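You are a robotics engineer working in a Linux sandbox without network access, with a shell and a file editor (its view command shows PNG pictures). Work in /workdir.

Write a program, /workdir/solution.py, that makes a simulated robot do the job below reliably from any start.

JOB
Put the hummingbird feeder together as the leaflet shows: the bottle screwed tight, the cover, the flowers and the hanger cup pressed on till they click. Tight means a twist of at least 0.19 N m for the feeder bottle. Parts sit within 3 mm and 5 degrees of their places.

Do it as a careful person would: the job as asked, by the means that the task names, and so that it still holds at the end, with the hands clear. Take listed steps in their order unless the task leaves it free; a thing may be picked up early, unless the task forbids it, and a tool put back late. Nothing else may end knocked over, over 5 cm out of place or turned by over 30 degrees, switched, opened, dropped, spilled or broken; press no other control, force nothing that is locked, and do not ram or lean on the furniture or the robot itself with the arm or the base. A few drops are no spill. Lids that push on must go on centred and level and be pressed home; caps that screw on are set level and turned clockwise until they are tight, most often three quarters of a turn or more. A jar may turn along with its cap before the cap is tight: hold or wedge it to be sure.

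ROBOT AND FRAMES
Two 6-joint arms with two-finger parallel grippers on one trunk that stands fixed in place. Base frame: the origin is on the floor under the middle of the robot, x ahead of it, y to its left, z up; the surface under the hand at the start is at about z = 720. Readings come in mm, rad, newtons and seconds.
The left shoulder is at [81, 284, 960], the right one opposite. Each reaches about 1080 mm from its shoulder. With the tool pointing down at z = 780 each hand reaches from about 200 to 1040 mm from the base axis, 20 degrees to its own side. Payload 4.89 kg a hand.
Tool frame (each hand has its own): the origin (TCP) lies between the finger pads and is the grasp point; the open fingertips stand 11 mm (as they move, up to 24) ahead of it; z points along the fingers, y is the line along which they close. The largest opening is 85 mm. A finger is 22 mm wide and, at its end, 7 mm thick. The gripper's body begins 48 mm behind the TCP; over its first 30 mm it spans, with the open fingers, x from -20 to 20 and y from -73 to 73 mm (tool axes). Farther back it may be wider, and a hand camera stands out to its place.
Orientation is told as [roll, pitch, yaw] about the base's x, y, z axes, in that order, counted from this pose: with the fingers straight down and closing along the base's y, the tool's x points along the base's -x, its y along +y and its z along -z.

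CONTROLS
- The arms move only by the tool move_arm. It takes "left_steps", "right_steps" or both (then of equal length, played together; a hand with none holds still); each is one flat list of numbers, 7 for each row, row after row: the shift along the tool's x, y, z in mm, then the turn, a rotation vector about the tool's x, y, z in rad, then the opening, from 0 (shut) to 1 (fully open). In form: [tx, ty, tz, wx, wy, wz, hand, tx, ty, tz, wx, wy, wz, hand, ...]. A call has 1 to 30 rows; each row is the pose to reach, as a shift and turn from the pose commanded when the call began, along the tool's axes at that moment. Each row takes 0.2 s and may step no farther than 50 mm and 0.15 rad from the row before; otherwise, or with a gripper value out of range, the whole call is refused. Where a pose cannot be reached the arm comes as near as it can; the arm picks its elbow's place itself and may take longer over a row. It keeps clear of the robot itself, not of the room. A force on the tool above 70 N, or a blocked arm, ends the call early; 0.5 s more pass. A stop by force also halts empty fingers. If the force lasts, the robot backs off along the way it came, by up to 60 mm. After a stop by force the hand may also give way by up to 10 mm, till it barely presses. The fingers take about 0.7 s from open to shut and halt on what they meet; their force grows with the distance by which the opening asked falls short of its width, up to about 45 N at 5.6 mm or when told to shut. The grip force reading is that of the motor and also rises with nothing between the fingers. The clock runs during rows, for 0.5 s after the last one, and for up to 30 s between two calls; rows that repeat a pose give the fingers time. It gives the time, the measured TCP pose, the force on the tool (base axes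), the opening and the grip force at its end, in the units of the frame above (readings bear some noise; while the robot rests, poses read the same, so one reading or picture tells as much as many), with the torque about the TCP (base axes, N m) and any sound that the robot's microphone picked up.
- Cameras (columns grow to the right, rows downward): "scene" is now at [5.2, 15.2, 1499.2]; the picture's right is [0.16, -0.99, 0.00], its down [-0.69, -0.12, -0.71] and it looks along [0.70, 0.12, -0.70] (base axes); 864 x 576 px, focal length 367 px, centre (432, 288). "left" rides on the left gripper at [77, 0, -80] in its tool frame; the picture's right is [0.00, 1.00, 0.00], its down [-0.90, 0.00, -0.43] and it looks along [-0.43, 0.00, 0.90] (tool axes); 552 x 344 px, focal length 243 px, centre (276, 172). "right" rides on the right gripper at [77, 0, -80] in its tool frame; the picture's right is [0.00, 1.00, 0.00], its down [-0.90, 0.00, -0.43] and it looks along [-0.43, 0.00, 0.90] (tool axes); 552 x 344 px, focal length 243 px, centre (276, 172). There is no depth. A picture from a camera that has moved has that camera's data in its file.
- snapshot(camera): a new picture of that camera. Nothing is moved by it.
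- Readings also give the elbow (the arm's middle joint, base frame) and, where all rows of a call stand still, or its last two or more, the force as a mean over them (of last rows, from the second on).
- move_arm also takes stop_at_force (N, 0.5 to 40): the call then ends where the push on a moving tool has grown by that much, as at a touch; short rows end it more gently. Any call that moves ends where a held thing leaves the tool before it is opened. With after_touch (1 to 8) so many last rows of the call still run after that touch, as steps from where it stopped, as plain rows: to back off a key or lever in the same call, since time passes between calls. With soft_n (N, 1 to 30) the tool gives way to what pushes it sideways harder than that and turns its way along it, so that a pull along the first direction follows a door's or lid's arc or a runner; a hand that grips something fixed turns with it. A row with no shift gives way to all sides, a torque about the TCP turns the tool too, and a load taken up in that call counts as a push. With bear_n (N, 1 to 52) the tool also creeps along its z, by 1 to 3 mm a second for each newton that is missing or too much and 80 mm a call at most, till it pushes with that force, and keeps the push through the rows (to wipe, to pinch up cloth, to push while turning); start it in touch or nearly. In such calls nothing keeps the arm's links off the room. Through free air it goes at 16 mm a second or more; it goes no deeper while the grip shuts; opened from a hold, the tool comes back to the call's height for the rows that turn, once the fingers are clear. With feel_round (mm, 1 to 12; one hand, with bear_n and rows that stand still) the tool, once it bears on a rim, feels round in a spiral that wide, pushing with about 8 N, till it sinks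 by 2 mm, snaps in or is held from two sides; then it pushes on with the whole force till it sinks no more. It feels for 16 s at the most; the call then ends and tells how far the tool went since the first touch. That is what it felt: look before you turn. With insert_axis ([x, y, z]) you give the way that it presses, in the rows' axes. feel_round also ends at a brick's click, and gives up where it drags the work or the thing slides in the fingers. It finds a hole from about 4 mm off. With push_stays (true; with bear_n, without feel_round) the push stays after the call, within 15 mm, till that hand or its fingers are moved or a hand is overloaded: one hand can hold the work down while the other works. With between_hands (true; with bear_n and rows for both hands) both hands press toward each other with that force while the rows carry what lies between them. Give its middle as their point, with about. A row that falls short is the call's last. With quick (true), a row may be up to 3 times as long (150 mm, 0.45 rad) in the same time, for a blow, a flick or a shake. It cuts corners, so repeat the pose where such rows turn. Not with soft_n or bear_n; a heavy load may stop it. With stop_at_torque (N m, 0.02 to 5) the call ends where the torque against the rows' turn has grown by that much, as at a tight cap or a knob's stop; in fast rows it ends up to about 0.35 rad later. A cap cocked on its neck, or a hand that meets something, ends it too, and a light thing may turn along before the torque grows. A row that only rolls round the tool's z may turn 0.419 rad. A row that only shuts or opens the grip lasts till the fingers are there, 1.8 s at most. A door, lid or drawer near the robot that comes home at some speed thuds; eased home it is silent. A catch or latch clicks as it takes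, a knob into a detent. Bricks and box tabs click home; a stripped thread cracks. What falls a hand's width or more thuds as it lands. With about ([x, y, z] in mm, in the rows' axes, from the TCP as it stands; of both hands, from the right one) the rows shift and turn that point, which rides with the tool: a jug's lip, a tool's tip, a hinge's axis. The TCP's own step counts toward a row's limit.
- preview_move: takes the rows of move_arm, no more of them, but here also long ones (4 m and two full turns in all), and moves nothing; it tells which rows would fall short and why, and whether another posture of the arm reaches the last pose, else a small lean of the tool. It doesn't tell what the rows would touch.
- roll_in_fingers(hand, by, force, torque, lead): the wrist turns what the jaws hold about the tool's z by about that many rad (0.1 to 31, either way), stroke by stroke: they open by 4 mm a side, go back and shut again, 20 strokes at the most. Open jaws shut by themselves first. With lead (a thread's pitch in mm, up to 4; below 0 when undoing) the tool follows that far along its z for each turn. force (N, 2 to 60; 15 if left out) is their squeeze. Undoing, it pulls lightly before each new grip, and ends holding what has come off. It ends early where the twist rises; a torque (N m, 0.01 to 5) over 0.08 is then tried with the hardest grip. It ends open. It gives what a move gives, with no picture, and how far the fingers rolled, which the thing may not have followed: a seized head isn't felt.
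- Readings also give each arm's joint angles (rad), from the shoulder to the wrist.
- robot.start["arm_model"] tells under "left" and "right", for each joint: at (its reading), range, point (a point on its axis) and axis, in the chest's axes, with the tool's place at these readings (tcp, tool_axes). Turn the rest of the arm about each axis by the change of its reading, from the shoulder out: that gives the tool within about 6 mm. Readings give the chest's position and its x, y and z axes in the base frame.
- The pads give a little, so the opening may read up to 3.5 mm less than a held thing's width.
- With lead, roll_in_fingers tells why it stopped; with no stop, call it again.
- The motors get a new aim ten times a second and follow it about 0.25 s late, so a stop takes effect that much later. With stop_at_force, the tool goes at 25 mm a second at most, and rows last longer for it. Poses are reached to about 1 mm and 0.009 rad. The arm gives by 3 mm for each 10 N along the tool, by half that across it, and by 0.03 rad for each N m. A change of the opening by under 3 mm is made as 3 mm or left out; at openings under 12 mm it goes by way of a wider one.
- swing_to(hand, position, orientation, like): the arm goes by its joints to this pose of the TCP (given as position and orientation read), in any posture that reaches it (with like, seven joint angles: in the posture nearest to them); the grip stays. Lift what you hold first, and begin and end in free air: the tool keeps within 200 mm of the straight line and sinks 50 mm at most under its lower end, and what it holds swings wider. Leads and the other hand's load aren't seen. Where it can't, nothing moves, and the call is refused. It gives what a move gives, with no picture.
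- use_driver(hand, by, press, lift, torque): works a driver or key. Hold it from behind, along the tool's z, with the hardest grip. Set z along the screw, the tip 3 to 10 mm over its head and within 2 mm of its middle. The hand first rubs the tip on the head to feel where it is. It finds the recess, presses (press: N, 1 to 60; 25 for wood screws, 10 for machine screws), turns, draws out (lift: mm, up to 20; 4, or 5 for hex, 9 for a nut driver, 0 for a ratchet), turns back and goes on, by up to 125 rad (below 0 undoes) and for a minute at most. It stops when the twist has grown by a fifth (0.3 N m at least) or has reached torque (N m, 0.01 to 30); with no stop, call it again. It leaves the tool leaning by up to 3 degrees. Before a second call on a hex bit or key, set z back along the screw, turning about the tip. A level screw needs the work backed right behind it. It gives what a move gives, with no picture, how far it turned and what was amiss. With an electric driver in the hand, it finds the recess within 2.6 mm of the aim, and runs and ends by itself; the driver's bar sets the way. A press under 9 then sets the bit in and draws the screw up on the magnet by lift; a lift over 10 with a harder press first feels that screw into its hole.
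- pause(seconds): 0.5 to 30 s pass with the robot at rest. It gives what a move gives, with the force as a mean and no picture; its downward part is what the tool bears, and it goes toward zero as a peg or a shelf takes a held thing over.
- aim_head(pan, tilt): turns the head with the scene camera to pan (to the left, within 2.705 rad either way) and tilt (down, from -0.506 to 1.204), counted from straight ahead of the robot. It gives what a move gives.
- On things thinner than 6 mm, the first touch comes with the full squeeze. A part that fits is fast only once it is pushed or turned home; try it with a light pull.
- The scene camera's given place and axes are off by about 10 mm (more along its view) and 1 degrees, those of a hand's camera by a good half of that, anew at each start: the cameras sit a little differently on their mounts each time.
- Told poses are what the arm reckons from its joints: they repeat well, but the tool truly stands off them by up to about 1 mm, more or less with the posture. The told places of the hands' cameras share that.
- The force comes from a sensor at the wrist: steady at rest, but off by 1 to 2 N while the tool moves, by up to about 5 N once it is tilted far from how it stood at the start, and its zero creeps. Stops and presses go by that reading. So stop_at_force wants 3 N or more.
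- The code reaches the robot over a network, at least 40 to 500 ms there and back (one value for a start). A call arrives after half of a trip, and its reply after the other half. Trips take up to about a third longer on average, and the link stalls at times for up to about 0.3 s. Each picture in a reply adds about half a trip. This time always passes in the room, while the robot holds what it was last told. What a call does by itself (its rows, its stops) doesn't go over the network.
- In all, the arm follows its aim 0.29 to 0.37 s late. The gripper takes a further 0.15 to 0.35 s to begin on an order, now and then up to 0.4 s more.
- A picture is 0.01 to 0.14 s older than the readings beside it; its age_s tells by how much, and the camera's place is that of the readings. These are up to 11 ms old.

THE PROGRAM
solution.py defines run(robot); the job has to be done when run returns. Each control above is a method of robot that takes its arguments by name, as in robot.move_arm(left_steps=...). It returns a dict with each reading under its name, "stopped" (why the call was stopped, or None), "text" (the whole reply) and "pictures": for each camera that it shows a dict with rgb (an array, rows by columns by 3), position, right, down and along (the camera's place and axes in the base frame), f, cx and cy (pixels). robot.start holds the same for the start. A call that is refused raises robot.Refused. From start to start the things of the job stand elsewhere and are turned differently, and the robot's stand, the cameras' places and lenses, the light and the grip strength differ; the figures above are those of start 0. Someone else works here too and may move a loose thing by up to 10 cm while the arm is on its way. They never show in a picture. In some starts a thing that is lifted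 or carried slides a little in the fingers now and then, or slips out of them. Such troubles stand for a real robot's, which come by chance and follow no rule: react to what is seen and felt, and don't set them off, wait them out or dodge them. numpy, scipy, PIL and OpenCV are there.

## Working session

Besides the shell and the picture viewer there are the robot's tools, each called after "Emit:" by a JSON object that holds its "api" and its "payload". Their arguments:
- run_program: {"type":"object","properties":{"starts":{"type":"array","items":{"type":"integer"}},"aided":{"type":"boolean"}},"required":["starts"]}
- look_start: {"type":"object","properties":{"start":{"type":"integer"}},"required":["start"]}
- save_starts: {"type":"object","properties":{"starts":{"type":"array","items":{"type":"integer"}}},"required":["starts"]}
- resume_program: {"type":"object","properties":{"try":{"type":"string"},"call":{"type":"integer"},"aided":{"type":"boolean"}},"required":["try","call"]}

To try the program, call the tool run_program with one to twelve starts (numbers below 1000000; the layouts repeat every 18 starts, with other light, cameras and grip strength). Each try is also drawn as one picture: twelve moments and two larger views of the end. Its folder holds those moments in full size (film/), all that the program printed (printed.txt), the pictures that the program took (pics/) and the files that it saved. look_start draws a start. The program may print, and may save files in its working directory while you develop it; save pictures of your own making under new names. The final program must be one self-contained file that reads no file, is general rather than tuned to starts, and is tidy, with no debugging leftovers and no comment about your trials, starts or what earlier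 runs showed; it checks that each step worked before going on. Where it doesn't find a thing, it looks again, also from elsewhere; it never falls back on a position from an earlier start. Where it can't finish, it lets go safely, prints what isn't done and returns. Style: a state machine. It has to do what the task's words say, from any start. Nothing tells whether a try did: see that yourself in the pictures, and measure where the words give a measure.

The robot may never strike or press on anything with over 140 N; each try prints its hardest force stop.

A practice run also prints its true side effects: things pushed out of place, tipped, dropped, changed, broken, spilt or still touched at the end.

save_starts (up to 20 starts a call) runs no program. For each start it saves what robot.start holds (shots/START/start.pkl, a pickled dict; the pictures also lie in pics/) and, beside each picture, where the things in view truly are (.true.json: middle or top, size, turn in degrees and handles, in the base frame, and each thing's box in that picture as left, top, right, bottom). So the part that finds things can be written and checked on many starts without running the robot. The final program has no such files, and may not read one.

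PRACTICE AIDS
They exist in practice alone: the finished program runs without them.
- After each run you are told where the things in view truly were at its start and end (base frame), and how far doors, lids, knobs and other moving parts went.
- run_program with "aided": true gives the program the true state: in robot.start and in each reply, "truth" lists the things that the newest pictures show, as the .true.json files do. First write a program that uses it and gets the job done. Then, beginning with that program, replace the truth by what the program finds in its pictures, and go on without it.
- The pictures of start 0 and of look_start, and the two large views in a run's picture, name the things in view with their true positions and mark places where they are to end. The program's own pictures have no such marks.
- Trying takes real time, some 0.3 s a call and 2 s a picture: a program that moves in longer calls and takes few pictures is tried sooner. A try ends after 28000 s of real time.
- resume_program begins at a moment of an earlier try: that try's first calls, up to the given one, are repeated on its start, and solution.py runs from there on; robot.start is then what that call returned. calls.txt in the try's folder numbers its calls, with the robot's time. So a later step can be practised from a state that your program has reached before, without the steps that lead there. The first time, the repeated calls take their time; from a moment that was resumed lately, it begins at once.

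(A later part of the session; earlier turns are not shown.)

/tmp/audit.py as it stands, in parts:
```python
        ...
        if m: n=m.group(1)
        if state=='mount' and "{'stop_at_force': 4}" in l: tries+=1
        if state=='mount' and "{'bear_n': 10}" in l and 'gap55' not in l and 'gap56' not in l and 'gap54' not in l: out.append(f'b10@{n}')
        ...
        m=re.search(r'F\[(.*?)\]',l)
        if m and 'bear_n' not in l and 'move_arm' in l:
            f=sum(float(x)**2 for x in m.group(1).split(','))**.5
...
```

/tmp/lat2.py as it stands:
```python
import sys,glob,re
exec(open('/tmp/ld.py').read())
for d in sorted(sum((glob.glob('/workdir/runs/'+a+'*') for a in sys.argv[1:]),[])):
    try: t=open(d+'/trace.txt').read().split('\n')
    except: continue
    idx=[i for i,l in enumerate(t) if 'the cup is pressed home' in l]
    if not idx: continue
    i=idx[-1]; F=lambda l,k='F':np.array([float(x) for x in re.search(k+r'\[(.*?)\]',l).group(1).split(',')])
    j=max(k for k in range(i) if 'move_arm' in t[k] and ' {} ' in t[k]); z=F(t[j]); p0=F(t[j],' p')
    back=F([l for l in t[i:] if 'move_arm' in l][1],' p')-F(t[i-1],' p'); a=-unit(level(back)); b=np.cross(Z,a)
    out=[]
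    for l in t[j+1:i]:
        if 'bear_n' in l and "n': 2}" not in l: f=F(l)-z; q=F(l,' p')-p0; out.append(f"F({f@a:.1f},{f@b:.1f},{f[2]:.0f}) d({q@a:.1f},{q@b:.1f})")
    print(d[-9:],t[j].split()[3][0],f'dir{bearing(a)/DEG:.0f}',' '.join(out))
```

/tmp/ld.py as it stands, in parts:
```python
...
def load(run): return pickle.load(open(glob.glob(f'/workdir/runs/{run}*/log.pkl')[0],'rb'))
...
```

Emit:
{"api": "run_program", "payload": {"starts": [3008,3010,3012,3016,3018,3021,3025,3033,3037,3040,3041,3029], "aided": true}}

```text
start 3008: the program ran to its end; ended at 625 s after 269 calls; force stops 0; side effects: none; picture: runs/044_start3008/film.png
truly, at the start (base frame, mm): feeder dish middle [791.0, 122.0, 733.0], turned -118.0 degrees; feeder cover middle [582.0, 233.0, 736.0], turned 150.0 degrees; feeder flower middle [627.0, 14.0, 732.0], turned -56.0 degrees; feeder flower middle [912.0, -231.0, 732.0], turned -18.0 degrees; feeder flower middle [763.0, -250.0, 732.0], turned -86.0 degrees; feeder flower middle [613.0, -238.0, 732.0], turned -41.0 degrees; feeder bottle middle [833.0, -338.0, 748.0], turned 65.0 degrees; hanger cup middle [796.0, 435.0, 744.0], turned -42.0 degrees; flower block middle [675.0, -165.0, 729.0], turned -90.0 degrees; bottle block middle [810.0, -120.0, 732.0], turned -90.0 degrees
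truly, at the end (base frame, mm): feeder dish middle [743.0, 98.0, 733.0], turned -141.0 degrees; feeder cover middle [743.0, 98.0, 756.0], turned 129.0 degrees; feeder flower middle [784.0, 94.0, 754.0], turned -42.0 degrees; feeder flower middle [747.0, 139.0, 754.0], turned 48.0 degrees; feeder flower middle [739.0, 57.0, 754.0], turned -9.0 degrees; feeder flower middle [702.0, 102.0, 754.0], turned -41.0 degrees; feeder bottle middle [743.0, 98.0, 831.0], turned 86.0 degrees; hanger cup middle [743.0, 98.0, 931.0], turned 98.0 degrees
the cover is pressed home
the flower is pressed home
the flower is pressed home
the flower is pressed home
the flower is pressed home
the bottle is in the collar
the bottle took 3.0 turns and 0.34 N m; it stands +0.8 mm off its seat
the cup is pressed home
the feeder is put together

start 3010: the program ran to its end; ended at 638 s after 272 calls; force stops 0; side effects: none; picture: runs/044_start3010/film.png
truly, at the start (base frame, mm): feeder dish middle [775.0, 20.0, 733.0], turned -109.0 degrees; feeder cover middle [911.0, 243.0, 736.0], turned 166.0 degrees; feeder flower middle [1030.0, -131.0, 732.0], turned -121.0 degrees; feeder flower middle [650.0, -157.0, 732.0], turned -179.0 degrees; feeder flower middle [934.0, -173.0, 732.0], turned -112.0 degrees; feeder flower middle [665.0, -294.0, 732.0], turned 77.0 degrees; feeder bottle middle [918.0, -307.0, 748.0], turned 142.0 degrees; hanger cup middle [678.0, 334.0, 744.0], turned -18.0 degrees; flower block middle [725.0, -215.0, 729.0], turned -90.0 degrees; bottle block middle [860.0, -170.0, 732.0], turned -90.0 degrees
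truly, at the end (base frame, mm): feeder dish middle [660.0, 56.0, 733.0], turned -81.0 degrees; feeder cover middle [660.0, 56.0, 756.0], turned 159.0 degrees; feeder flower middle [643.0, 93.0, 754.0], turned 128.0 degrees; feeder flower middle [697.0, 72.0, 754.0], turned 175.0 degrees; feeder flower middle [676.0, 18.0, 754.0], turned -157.0 degrees; feeder flower middle [622.0, 39.0, 754.0], turned 76.0 degrees; feeder bottle middle [660.0, 56.0, 831.0], turned -95.0 degrees; hanger cup middle [660.0, 56.0, 931.0], turned 90.0 degrees
the cover is pressed home
the flower is pressed home
the flower is pressed home
the flower is pressed home
the flower is pressed home
the bottle is in the collar
the bottle took 3.0 turns and 0.34 N m; it stands +1.3 mm off its seat
the cup is pressed home
the feeder is put together

start 3012: the program ran to its end; ended at 749 s after 273 calls; force stops 0; side effects: none; picture: runs/044_start3012/film.png
truly, at the start (base frame, mm): feeder dish middle [615.0, 234.0, 733.0], turned 123.0 degrees; feeder cover middle [840.0, 360.0, 736.0], turned 81.0 degrees; feeder flower middle [890.0, 86.0, 732.0], turned -163.0 degrees; feeder flower middle [795.0, -217.0, 732.0], turned 119.0 degrees; feeder flower middle [882.0, 143.0, 732.0], turned 129.0 degrees; feeder flower middle [650.0, -118.0, 732.0], turned -126.0 degrees; feeder bottle middle [943.0, -50.0, 748.0], turned 53.0 degrees; hanger cup middle [797.0, 185.0, 744.0], turned 109.0 degrees; flower block middle [676.0, -154.0, 729.0], turned -107.0 degrees; bottle block middle [810.0, -70.0, 732.0], turned -90.0 degrees; leaflet middle [1051.0, 312.0, 853.0], turned -91.0 degrees
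truly, at the end (base frame, mm): feeder dish middle [661.0, 80.0, 733.0], turned 101.0 degrees; feeder cover middle [661.0, 80.0, 756.0], turned 71.0 degrees; feeder flower middle [698.0, 99.0, 754.0], turned -138.0 degrees; feeder flower middle [625.0, 62.0, 754.0], turned 119.0 degrees; feeder flower middle [679.0, 44.0, 754.0], turned 136.0 degrees; feeder flower middle [643.0, 117.0, 754.0], turned -155.0 degrees; feeder bottle middle [661.0, 80.0, 831.0], turned 90.0 degrees; hanger cup middle [661.0, 80.0, 931.0], turned 90.0 degrees
the cover is pressed home
the flower is pressed home
the flower is pressed home
the flower is pressed home
the flower is pressed home
the bottle is in the collar
the bottle took 3.0 turns and 0.35 N m; it stands +0.2 mm off its seat
the cup is pressed home
the feeder is put together

start 3016: the program ran to its end; ended at 635 s after 261 calls; force stops 0; side effects: none; picture: runs/044_start3016/film.png
truly, at the start (base frame, mm): feeder dish middle [807.0, 234.0, 733.0], turned -168.0 degrees; feeder cover middle [627.0, 523.0, 736.0], turned -162.0 degrees; feeder flower middle [805.0, 21.0, 732.0], turned 83.0 degrees; feeder flower middle [650.0, -203.0, 732.0], turned -35.0 degrees; feeder flower middle [889.0, -174.0, 732.0], turned 147.0 degrees; feeder flower middle [650.0, -19.0, 732.0], turned 138.0 degrees; feeder bottle middle [736.0, -269.0, 749.0], turned -158.0 degrees; hanger cup middle [624.0, 274.0, 744.0], turned -100.0 degrees; flower block middle [725.0, -115.0, 729.0], turned -90.0 degrees; bottle block middle [860.0, -70.0, 732.0], turned -90.0 degrees
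truly, at the end (base frame, mm): feeder dish middle [661.0, 118.0, 733.0], turned 157.0 degrees; feeder cover middle [661.0, 118.0, 756.0], turned -172.0 degrees; feeder flower middle [693.0, 93.0, 754.0], turned 88.0 degrees; feeder flower middle [636.0, 85.0, 754.0], turned -26.0 degrees; feeder flower middle [685.0, 150.0, 754.0], turned 163.0 degrees; feeder flower middle [628.0, 143.0, 754.0], turned 102.0 degrees; feeder bottle middle [661.0, 118.0, 831.0], turned -51.0 degrees; hanger cup middle [661.0, 118.0, 931.0], turned 75.0 degrees
the cover is pressed home
the flower is pressed home
the flower is pressed home
the flower is pressed home
the flower is pressed home
the bottle is in the collar
the bottle took 3.0 turns and 0.34 N m; it stands +1.5 mm off its seat
the cup is pressed home
the feeder is put together

start 3018: the program ran to its end; ended at 645 s after 286 calls; force stops 0; side effects: none; picture: runs/044_start3018/film.png
truly, at the start (base frame, mm): feeder dish middle [877.0, 156.0, 733.0], turned 88.0 degrees; feeder cover middle [937.0, 390.0, 736.0], turned -160.0 degrees; feeder flower middle [697.0, -173.0, 732.0], turned -27.0 degrees; feeder flower middle [672.0, -66.0, 732.0], turned -105.0 degrees; feeder flower middle [884.0, -206.0, 732.0], turned 124.0 degrees; feeder flower middle [855.0, -97.0, 732.0], turned -151.0 degrees; feeder bottle middle [1054.0, -129.0, 748.0], turned 5.0 degrees; hanger cup middle [840.0, 550.0, 744.0], turned -150.0 degrees; flower block middle [775.0, -65.0, 729.0], turned -90.0 degrees
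truly, at the end (base frame, mm): feeder dish middle [642.0, 99.0, 733.0], turned 98.0 degrees; feeder cover middle [642.0, 99.0, 756.0], turned -172.0 degrees; feeder flower middle [617.0, 66.0, 754.0], turned -10.0 degrees; feeder flower middle [667.0, 131.0, 754.0], turned -83.0 degrees; feeder flower middle [674.0, 74.0, 754.0], turned 102.0 degrees; feeder flower middle [609.0, 124.0, 754.0], turned 176.0 degrees; feeder bottle middle [642.0, 99.0, 831.0], turned -142.0 degrees; hanger cup middle [642.0, 99.0, 931.0], turned 75.0 degrees
the cover is pressed home
the flower is pressed home
the flower is pressed home
the flower is pressed home
the flower is pressed home
the bottle is in the collar
the bottle took 3.0 turns and 0.34 N m; it stands +1.6 mm off its seat
the cup is pressed home
the feeder is put together

start 3021: the program ran to its end; ended at 655 s after 280 calls; force stops 0; side effects: none; picture: runs/044_start3021/film.png
truly, at the start (base frame, mm): feeder dish middle [881.0, 47.0, 733.0], turned 101.0 degrees; feeder cover middle [889.0, 296.0, 736.0], turned 143.0 degrees; feeder flower middle [876.0, -302.0, 732.0], turned -132.0 degrees; feeder flower middle [560.0, -274.0, 732.0], turned -75.0 degrees; feeder flower middle [667.0, 0.0, 732.0], turned 170.0 degrees; feeder flower middle [760.0, -262.0, 732.0], turned -90.0 degrees; feeder bottle middle [871.0, -188.0, 748.0], turned 101.0 degrees; hanger cup middle [541.0, 284.0, 744.0], turned 95.0 degrees; flower block middle [725.0, -165.0, 729.0], turned -90.0 degrees; bottle block middle [860.0, -120.0, 732.0], turned -90.0 degrees
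truly, at the end (base frame, mm): feeder dish middle [661.0, 136.0, 733.0], turned 97.0 degrees; feeder cover middle [661.0, 136.0, 756.0], turned 127.0 degrees; feeder flower middle [667.0, 177.0, 754.0], turned -68.0 degrees; feeder flower middle [620.0, 142.0, 754.0], turned -68.0 degrees; feeder flower middle [655.0, 96.0, 754.0], turned -154.0 degrees; feeder flower middle [702.0, 131.0, 754.0], turned -69.0 degrees; feeder bottle middle [661.0, 136.0, 831.0], turned -97.0 degrees; hanger cup middle [661.0, 136.0, 931.0], turned -90.0 degrees
the cover is pressed home
the flower is pressed home
the flower is pressed home
the flower is pressed home
the flower is pressed home
the bottle is in the collar
the bottle took 3.0 turns and 0.34 N m; it stands +1.3 mm off its seat
the cup is pressed home
the feeder is put together

start 3025: the program ran to its end; ended at 676 s after 263 calls; force stops 0; side effects: none; picture: runs/044_start3025/film.png
truly, at the start (base frame, mm): feeder dish middle [723.0, 312.0, 733.0], turned -47.0 degrees; feeder cover middle [956.0, 282.0, 736.0], turned 78.0 degrees; feeder flower middle [657.0, 18.0, 732.0], turned 119.0 degrees; feeder flower middle [852.0, -332.0, 732.0], turned 161.0 degrees; feeder flower middle [703.0, -181.0, 732.0], turned 139.0 degrees; feeder flower middle [926.0, -310.0, 732.0], turned -144.0 degrees; feeder bottle middle [957.0, 37.0, 748.0], turned -23.0 degrees; hanger cup middle [891.0, 513.0, 744.0], turned 153.0 degrees; flower block middle [825.0, -165.0, 729.0], turned -90.0 degrees
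truly, at the end (base frame, mm): feeder dish middle [660.0, 159.0, 733.0], turned -62.0 degrees; feeder cover middle [660.0, 159.0, 756.0], turned 57.0 degrees; feeder flower middle [700.0, 167.0, 754.0], turned 148.0 degrees; feeder flower middle [668.0, 119.0, 754.0], turned -125.0 degrees; feeder flower middle [619.0, 150.0, 754.0], turned 148.0 degrees; feeder flower middle [651.0, 199.0, 754.0], turned -65.0 degrees; feeder bottle middle [660.0, 159.0, 831.0], turned -95.0 degrees; hanger cup middle [660.0, 159.0, 931.0], turned 90.0 degrees
the cover is pressed home
the flower is pressed home
the flower is pressed home
the flower is pressed home
the flower is pressed home
the bottle is in the collar
the bottle took 3.0 turns and 0.34 N m; it stands -0.3 mm off its seat
the cup is pressed home
the feeder is put together

start 3033: the program ran to its end; ended at 621 s after 271 calls; force stops 0; side effects: none; picture: runs/044_start3033/film.png
truly, at the start (base frame, mm): feeder dish middle [845.0, 159.0, 733.0], turned -80.0 degrees; feeder cover middle [851.0, 348.0, 736.0], turned -92.0 degrees; feeder flower middle [659.0, 111.0, 732.0], turned -91.0 degrees; feeder flower middle [630.0, 60.0, 732.0], turned 135.0 degrees; feeder flower middle [864.0, -193.0, 732.0], turned 96.0 degrees; feeder flower middle [599.0, -71.0, 732.0], turned 35.0 degrees; feeder bottle middle [801.0, -92.0, 748.0], turned 17.0 degrees; hanger cup middle [702.0, 512.0, 744.0], turned 172.0 degrees; flower block middle [725.0, -65.0, 729.0], turned -90.0 degrees
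truly, at the end (base frame, mm): feeder dish middle [662.0, 256.0, 733.0], turned -65.0 degrees; feeder cover middle [661.0, 256.0, 755.0], turned -95.0 degrees; feeder flower middle [687.0, 225.0, 754.0], turned -113.0 degrees; feeder flower middle [635.0, 288.0, 754.0], turned 132.0 degrees; feeder flower middle [693.0, 282.0, 754.0], turned 135.0 degrees; feeder flower middle [630.0, 230.0, 754.0], turned 29.0 degrees; feeder bottle middle [661.0, 256.0, 831.0], turned -99.0 degrees; hanger cup middle [661.0, 256.0, 931.0], turned -90.0 degrees
the cover is pressed home
the flower is pressed home
the flower is pressed home
the flower is pressed home
the flower is pressed home
the bottle is in the collar
the bottle took 3.0 turns and 0.35 N m; it stands +0.0 mm off its seat
the cup is pressed home
not done: a part has popped out of its catch

start 3037: the program ran to its end; ended at 1083 s after 340 calls; force stops 0; side effects: none; picture: runs/044_start3037/film.png
truly, at the start (base frame, mm): feeder dish middle [927.0, 114.0, 733.0], turned -169.0 degrees; feeder cover middle [713.0, 323.0, 736.0], turned 102.0 degrees; feeder flower middle [743.0, 76.0, 732.0], turned 13.0 degrees; feeder flower middle [968.0, -197.0, 732.0], turned 59.0 degrees; feeder flower middle [742.0, -117.0, 732.0], turned 74.0 degrees; feeder flower middle [789.0, -12.0, 732.0], turned 94.0 degrees; feeder bottle middle [731.0, -310.0, 748.0], turned -78.0 degrees; hanger cup middle [908.0, 309.0, 744.0], turned 32.0 degrees; flower block middle [665.0, -100.0, 729.0], turned -106.0 degrees; bottle block middle [910.0, -70.0, 732.0], turned -90.0 degrees
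truly, at the end (base frame, mm): feeder dish middle [620.0, 141.0, 733.0], turned 180.0 degrees; feeder cover middle [689.0, 301.0, 736.0], turned 88.0 degrees; feeder flower middle [743.0, 76.0, 732.0], turned 13.0 degrees; feeder flower middle [968.0, -197.0, 732.0], turned 59.0 degrees; feeder flower middle [742.0, -117.0, 732.0], turned 74.0 degrees; feeder flower middle [789.0, -12.0, 732.0], turned 94.0 degrees; feeder bottle middle [731.0, -310.0, 748.0], turned -78.0 degrees; hanger cup middle [908.0, 309.0, 744.0], turned 32.0 degrees
mount: the cover has slipped out of the fingers
choose: no hand can take the cover
choose: no hand can take the cover
choose: no hand can take the cover
choose: no hand can take the cover
choose: no hand can take the cover
choose: no hand can take the cover
choose: no hand can take the cover
not done: the cover is not on; 4 flowers are not in; the bottle is not screwed tight; the hanger cup is not on

start 3040: the program ran to its end; ended at 681 s after 277 calls; force stops 0; side effects: none; picture: runs/044_start3040/film.png
truly, at the start (base frame, mm): feeder dish middle [704.0, 251.0, 733.0], turned 96.0 degrees; feeder cover middle [747.0, 497.0, 736.0], turned -91.0 degrees; feeder flower middle [802.0, 126.0, 732.0], turned -92.0 degrees; feeder flower middle [888.0, 182.0, 732.0], turned -15.0 degrees; feeder flower middle [660.0, -60.0, 732.0], turned 146.0 degrees; feeder flower middle [525.0, 154.0, 732.0], turned -144.0 degrees; feeder bottle middle [1017.0, 65.0, 748.0], turned 9.0 degrees; hanger cup middle [814.0, 612.0, 744.0], turned -13.0 degrees; flower block middle [725.0, -15.0, 729.0], turned -90.0 degrees; bottle block middle [860.0, 30.0, 732.0], turned -90.0 degrees
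truly, at the end (base frame, mm): feeder dish middle [705.0, 247.0, 733.0], turned 92.0 degrees; feeder cover middle [705.0, 247.0, 756.0], turned -88.0 degrees; feeder flower middle [736.0, 220.0, 754.0], turned -113.0 degrees; feeder flower middle [733.0, 277.0, 754.0], turned 17.0 degrees; feeder flower middle [678.0, 217.0, 754.0], turned 177.0 degrees; feeder flower middle [675.0, 275.0, 754.0], turned -142.0 degrees; feeder bottle middle [705.0, 247.0, 831.0], turned 66.0 degrees; hanger cup middle [705.0, 247.0, 931.0], turned -90.0 degrees
the cover is pressed home
the flower is pressed home
the flower is pressed home
the flower is pressed home
the flower is pressed home
the bottle is in the collar
the bottle took 3.0 turns and 0.34 N m; it stands +0.1 mm off its seat
the cup is pressed home
the feeder is put together

start 3041: the program ran to its end; ended at 714 s after 267 calls; force stops 0; side effects: none; picture: runs/044_start3041/film.png
truly, at the start (base frame, mm): feeder dish middle [880.0, 195.0, 733.0], turned 92.0 degrees; feeder cover middle [751.0, 414.0, 736.0], turned -47.0 degrees; feeder flower middle [582.0, 51.0, 732.0], turned -157.0 degrees; feeder flower middle [730.0, 158.0, 732.0], turned 157.0 degrees; feeder flower middle [724.0, 30.0, 732.0], turned 168.0 degrees; feeder flower middle [815.0, 71.0, 732.0], turned -27.0 degrees; feeder bottle middle [991.0, 15.0, 748.0], turned 5.0 degrees; hanger cup middle [766.0, 575.0, 744.0], turned -49.0 degrees; flower block middle [775.0, -65.0, 729.0], turned -90.0 degrees; bottle block middle [910.0, -20.0, 732.0], turned -90.0 degrees
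truly, at the end (base frame, mm): feeder dish middle [620.0, -105.0, 733.0], turned 79.0 degrees; feeder cover middle [620.0, -105.0, 756.0], turned -71.0 degrees; feeder flower middle [656.0, -123.0, 754.0], turned -155.0 degrees; feeder flower middle [583.0, -86.0, 754.0], turned 146.0 degrees; feeder flower middle [601.0, -141.0, 754.0], turned -154.0 degrees; feeder flower middle [638.0, -68.0, 754.0], turned -100.0 degrees; feeder bottle middle [620.0, -105.0, 831.0], turned 69.0 degrees; hanger cup middle [620.0, -105.0, 931.0], turned 90.0 degrees
the cover is pressed home
the flower is pressed home
the flower is pressed home
the flower is pressed home
the flower is pressed home
the bottle is in the collar
the bottle took 3.0 turns and 0.34 N m; it stands -1.0 mm off its seat
the cup is pressed home
the feeder is put together

start 3029: the program ran to its end; ended at 611 s after 261 calls; force stops 0; side effects: none; picture: runs/044_start3029/film.png
truly, at the start (base frame, mm): feeder dish middle [803.0, 206.0, 733.0], turned -91.0 degrees; feeder cover middle [669.0, 433.0, 736.0], turned -47.0 degrees; feeder flower middle [624.0, 202.0, 732.0], turned 90.0 degrees; feeder flower middle [984.0, 120.0, 732.0], turned -40.0 degrees; feeder flower middle [638.0, 73.0, 732.0], turned 48.0 degrees; feeder flower middle [670.0, 135.0, 732.0], turned -133.0 degrees; feeder bottle middle [847.0, -151.0, 748.0], turned -164.0 degrees; hanger cup middle [854.0, 394.0, 744.0], turned 95.0 degrees; flower block middle [725.0, -15.0, 729.0], turned -90.0 degrees; bottle block middle [860.0, 30.0, 732.0], turned -90.0 degrees
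truly, at the end (base frame, mm): feeder dish middle [580.0, -63.0, 733.0], turned -102.0 degrees; feeder cover middle [580.0, -63.0, 756.0], turned -72.0 degrees; feeder flower middle [617.0, -82.0, 754.0], turned 88.0 degrees; feeder flower middle [562.0, -99.0, 754.0], turned -133.0 degrees; feeder flower middle [599.0, -26.0, 754.0], turned -29.0 degrees; feeder flower middle [544.0, -44.0, 754.0], turned -144.0 degrees; feeder bottle middle [580.0, -63.0, 831.0], turned -99.0 degrees; hanger cup middle [580.0, -63.0, 931.0], turned 90.0 degrees
the cover is pressed home
the flower is pressed home
the flower is pressed home
the flower is pressed home
the flower is pressed home
the bottle is in the collar
the bottle took 3.0 turns and 0.36 N m; it stands +1.4 mm off its seat
the cup is pressed home
the feeder is put together
```

```bash
cd /workdir; mkdir -p versions/v8 && cp dev/*.py versions/v8/; python3 /tmp/audit.py 044 | cut -c1-200; python3 /tmp/lat2.py 044 | cut -c1-200; grep -n "pop" -B12 -A6 runs/044_start3033/trace.txt | head -24| sed -e 's/stopped in row/STOP/; s/(\(left\|right\) hand): the force on the tool changed[a-z ,.]*//; s/move_arm //; s/stop_at_force/saf/; s/  */ /g' | cut -c1-190
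```

```text
4_start3008 {'survey': 1, 'approach': 9, 'pick': 9, 'lay_down': 2} 
4_start3010 {'survey': 1, 'approach': 9, 'pick': 9, 'lay_down': 2} 
4_start3012 {'survey': 1, 'approach': 9, 'pick': 9, 'lay_down': 2} 
4_start3016 {'survey': 1, 'approach': 8, 'pick': 8, 'lay_down': 1} 
4_start3018 {'survey': 1, 'approach': 10, 'pick': 10, 'lay_down': 2} 
4_start3021 {'survey': 1, 'approach': 9, 'pick': 9, 'lay_down': 2} 
4_start3025 {'survey': 1, 'approach': 8, 'pick': 8, 'lay_down': 1} hard@254
4_start3029 {'survey': 1, 'approach': 8, 'pick': 8, 'lay_down': 1} 
4_start3033 {'survey': 1, 'approach': 8, 'pick': 8, 'lay_down': 1} POP@261 POP@271
4_start3037 {'survey': 8, 'approach': 2, 'pick': 2, 'lay_down': 1, 'search': 7} 
4_start3040 {'survey': 1, 'approach': 9, 'pick': 9, 'lay_down': 2} 
4_start3041 {'survey': 1, 'approach': 9, 'pick': 9, 'lay_down': 2} 
start3008 l dir-89 F(1.0,0.3,13) d(0.2,0.1) F(0.6,1.3,3) d(0.3,-0.1)
start3010 l dir-89 F(0.5,-1.7,16) d(-1.1,0.4) F(0.7,-1.2,22) d(-1.1,0.1) F(1.3,0.2,30) d(-1.0,-0.6) F(-0.9,-0.5,3) d(-0.2,-1.0)
start3012 l dir-89 F(-0.2,0.6,9) d(-0.3,0.4) F(0.1,0.5,14) d(-0.5,0.5) F(0.3,-0.8,23) d(-0.5,0.6) F(0.7,0.8,30) d(-0.8,0.1) F(-1.6,-0.3,3) d(-0.2,-0.6)
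start3016 l dir-95 F(0.3,-1.5,13) d(0.1,0.6) F(-0.4,-0.2,2) d(0.6,-0.1)
start3018 l dir-97 F(-0.5,-0.5,16) d(-0.1,0.2) F(0.6,-0.7,23) d(0.2,0.4) F(-0.7,0.4,3) d(0.0,-0.3)
start3021 l dir88 F(-0.6,0.7,9) d(-0.3,-0.3) F(-0.2,1.0,16) d(-0.3,-0.4) F(0.7,1.6,23) d(-0.8,-0.3) F(0.1,-0.2,31) d(-0.5,0.5) F(-0.5,-0.2,1) d(1.2,0.7)
start3025 l dir-89 F(0.4,0.5,15) d(-0.6,0.3) F(-0.5,-0.2,22) d(-0.7,0.6) F(-0.0,-0.2,32) d(-0.8,0.6) F(0.6,1.7,38) d(-0.6,0.1) F(-0.1,-0.3,4) d(-0.2,-1.4)
start3029 l dir-90 F(0.2,0.5,15) d(-0.9,0.6) F(0.6,0.2,21) d(-1.2,0.7) F(-0.1,1.0,3) d(-1.0,-0.1)
start3033 l dir89 F(0.3,-0.1,15) d(0.4,-0.6) F(1.0,0.3,22) d(0.2,-0.6) F(0.2,-0.8,31) d(0.5,-0.4) F(0.1,1.7,3) d(1.6,0.6)
start3040 l dir90 F(-0.1,1.0,16) d(-0.1,0.1) F(0.8,0.3,23) d(-0.5,0.4) F(-0.1,1.8,29) d(-0.1,0.4) F(-0.1,0.4,3) d(0.6,1.7)
start3041 l dir-89 F(-0.1,-1.4,15) d(-0.3,0.2) F(0.4,-1.5,22) d(-0.5,-0.3) F(-1.4,0.1,3) d(-0.3,-0.7)
303-251 t579.0 left n30 {} p[665.7, 171.4, 990.7] F[-0.7, -0.8, -0.7] Tz-0.06 gap47.5 
304-252 t580.9 left n6 {} p[665.9, 131.4, 991.4] F[-0.6, -0.9, -0.6] Tz-0.06 gap47.5 
305- # pic 57 held cup [666. 137. 992.] tilt0.2 s0.87 ERR[-0. 0.7 -0.2] truetilt0 seen0.65 surp0.3 dfoot [ 0. -0. 0.2] dang 0.3 foot [665.9 136.6 962.3]
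306- # pic 57 feeder True dish [663. 256. 733.] tilt0.0 s0.00 ERR[-0.2 -0.4 0. ] truetilt0 yaw39.7 off x119.02 y3.54 z242.3
307-254 t584.3 left n13 {} p[663.1, 250.6, 946.4] F[-0.6, -1.5, -0.3] Tz-0.05 gap47.5 
308- # pic 58 held cup [663. 256. 947.] tilt0.1 s0.75 ERR[ 0.2 1. -0.2] truetilt1 seen0.65 surp0.2 dfoot [-0. -0. 0.1] dang 0.2 foot [663.2 256. 917.3]
309- # pic 58 feeder True dish [663. 255. 733.] tilt0.0 s0.00 ERR[-0.3 -0.6 0. ] truetilt0 yaw39.7 off x-0.59 y0.48 z197.3
310-256 t585.7 left n3 {} p[662.2, 249.7, 941.8] F[-0.4, -1.1, -0.4] Tz-0.04 gap47.5 
311-257 t587.3 left n11 {'saf': 4} p[662.7, 250.0, 936.8] F[-0.4, -0.7, 0.1] Tz-0.04 gap47.5 STOP 5 
312-258 t589.0 left n8 {'saf': 7} p[663.0, 250.1, 932.0] F[-1.0, -0.7, 1.9] Tz-0.06 gap47.5 STOP 6 
313-259 t591.7 left n10 {'bear_n': 14.6, 'soft_n': 1.5} p[662.8, 250.1, 931.7] F[-0.3, -0.8, 14.3] Tz-0.03 gap47.5 
314-260 t594.4 left n10 {'bear_n': 22.6, 'soft_n': 1.5} p[662.8, 249.9, 931.5] F[-0.7, -0.1, 21.6] Tz-0.03 gap47.5 
315:261 t597.0 left n10 {'bear_n': 30.6, 'soft_n': 1.5} p[662.6, 250.2, 930.2] F[0.4, -0.9, 30.9] Tz-0.06 gap47.5 ['heard: snap, pop']
316-262 t598.9 left n6 {'bear_n': 1.6, 'soft_n': 1.5} p[661.6, 251.3, 930.4] F[-2.1, -1.0, 2.9] Tz-0.03 gap47.5 
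317- # PRINT the cup is pressed home
318-263 t600.1 left n1 {} p[661.6, 251.3, 929.2] F[-0.5, -1.3, -0.3] Tz-0.05 gap66.5 
319-264 t601.4 left n3 {} p[661.3, 229.9, 950.6] F[-0.9, -1.0, -0.7] Tz-0.1 gap66.5 
320-265 t602.9 left n4 {} p[661.2, 230.4, 995.6] F[-0.4, -1.6, -0.7] Tz-0.05 gap66.5 
321- # STATE choose cpu55
322- # STATE inspect cpu55
323-266 t610.0 left n30 {} p[613.9, 341.7, 1053.9] F[0.1, -0.1, -0.2] Tz-0.01 gap85.2 
324-267 t611.7 left n5 {} p[612.0, 346.5, 1056.8] F[0.4, -0.2, -0.8] Tz-0.04 gap85.2 
325- # pic 59 feeder True dish [662. 257. 733.] tilt0.0 s0.00 ERR[-0.4 0.6 0. ] truetilt0 yaw39.9 
326-269 t617.2 left n24 {} p[580.7, 191.0, 1056.2] F[0.5, -0.1, -0.4] Tz0.0 gap85.2 
```

```bash
cd /workdir && grep -n "slipped" -B8 -A3 runs/044_start3037/trace.txt | head -14 | cut -c1-200; grep -n "map cover\|stray\|true cover" runs/044_start3037/trace.txt | head -8 | cut -c1-200; python3 - <<'E'
import pickle
L=pickle.load(open('/workdir/runs/044_start3037/log.pkl','rb'))
print([(i,e['n'],e['tag']) for i,e in enumerate(L) if e['tag']=='search'][:4])
E
```

```text
59-51 t179.0 move_arm left n1 {} p[716.1, 322.7, 758.6] F[-0.1, 0.5, 0.7] Tz0.02 gap41.9  
60-   # STATE lift cpu52
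61-52 t180.5 move_arm left n3 {} p[716.3, 322.4, 770.0] F[0.4, 0.4, -1.2] Tz-0.01 gap41.9  
62-53 t182.7 move_arm left n6 {} p[722.8, 323.3, 836.5] F[0.5, -0.2, -0.6] Tz-0.03 gap41.9  
63-   # pic 15 held cover [720. 323. 814.] tilt0.6 s0.98 ERR[-0.   0.1  0.3] truetilt0 seen0.76 surp0.4 dfoot [ 0.2 -0.1  0.2] dang 0.7 foot [720.1 323.2 797.8]
64-   # STATE mount cpu52
65-56 t185.9 move_arm left n12 {} p[666.5, 282.0, 838.1] F[0.4, -0.2, 0.2] Tz-0.01 gap19.5 stopped in row 7 (left hand): the held thing left the tool; the comman 
66-57 t187.5 pause right n0 {'seconds': 0.8} p[450.9, -600.6, 1079.3] F[-0.1, 0.4, 0.3] Tz-0.02 gap85.2  
67:   # PRINT mount: the cover has slipped out of the fingers
68-   # STATE recover cpu52
69-58 t188.7 move_arm left n1 {} p[666.2, 281.9, 838.3] F[0.8, -0.3, 0.2] Tz-0.01 gap0.0  
70-59 t190.5 move_arm left n4 {} p[670.1, 281.9, 898.2] F[0.3, -0.1, 0.2] Tz-0.02 gap0.0  
22:   # map cover [714. 323. 736.] tilt0.0 s0.92 ERR[ 0.9 -0.5  0.5] truetilt0
91:   # map cover [689. 300. 736.] tilt0.0 s0.93 ERR[-0.3 -0.7  0.5] truetilt0
112:   # pic 31 stray cover [621. 145. 743.] tilt8.2 s0.67 ERR[ -68.2 -156.2    7.3] truetilt0 
113:   # true cover [((689.0, 301.0, 736.0), 0)] 4 views
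139:   # map cover [689. 301. 736.] tilt0.0 s0.93 ERR[-0.5 -0.4  0.5] truetilt0
160:   # pic 46 stray cover [624. 142. 744.] tilt5.9 s0.62 ERR[ -65.  -158.8    8.4] truetilt0 
161:   # true cover [((689.0, 301.0, 736.0), 0)] 4 views
187:   # map cover [688. 301. 736.] tilt0.0 s0.93 ERR[-0.9 -0.2  0.5] truetilt0
[(28, 90, 'search'), (29, 92, 'search'), (30, 94, 'search'), (31, 97, 'search')]
```

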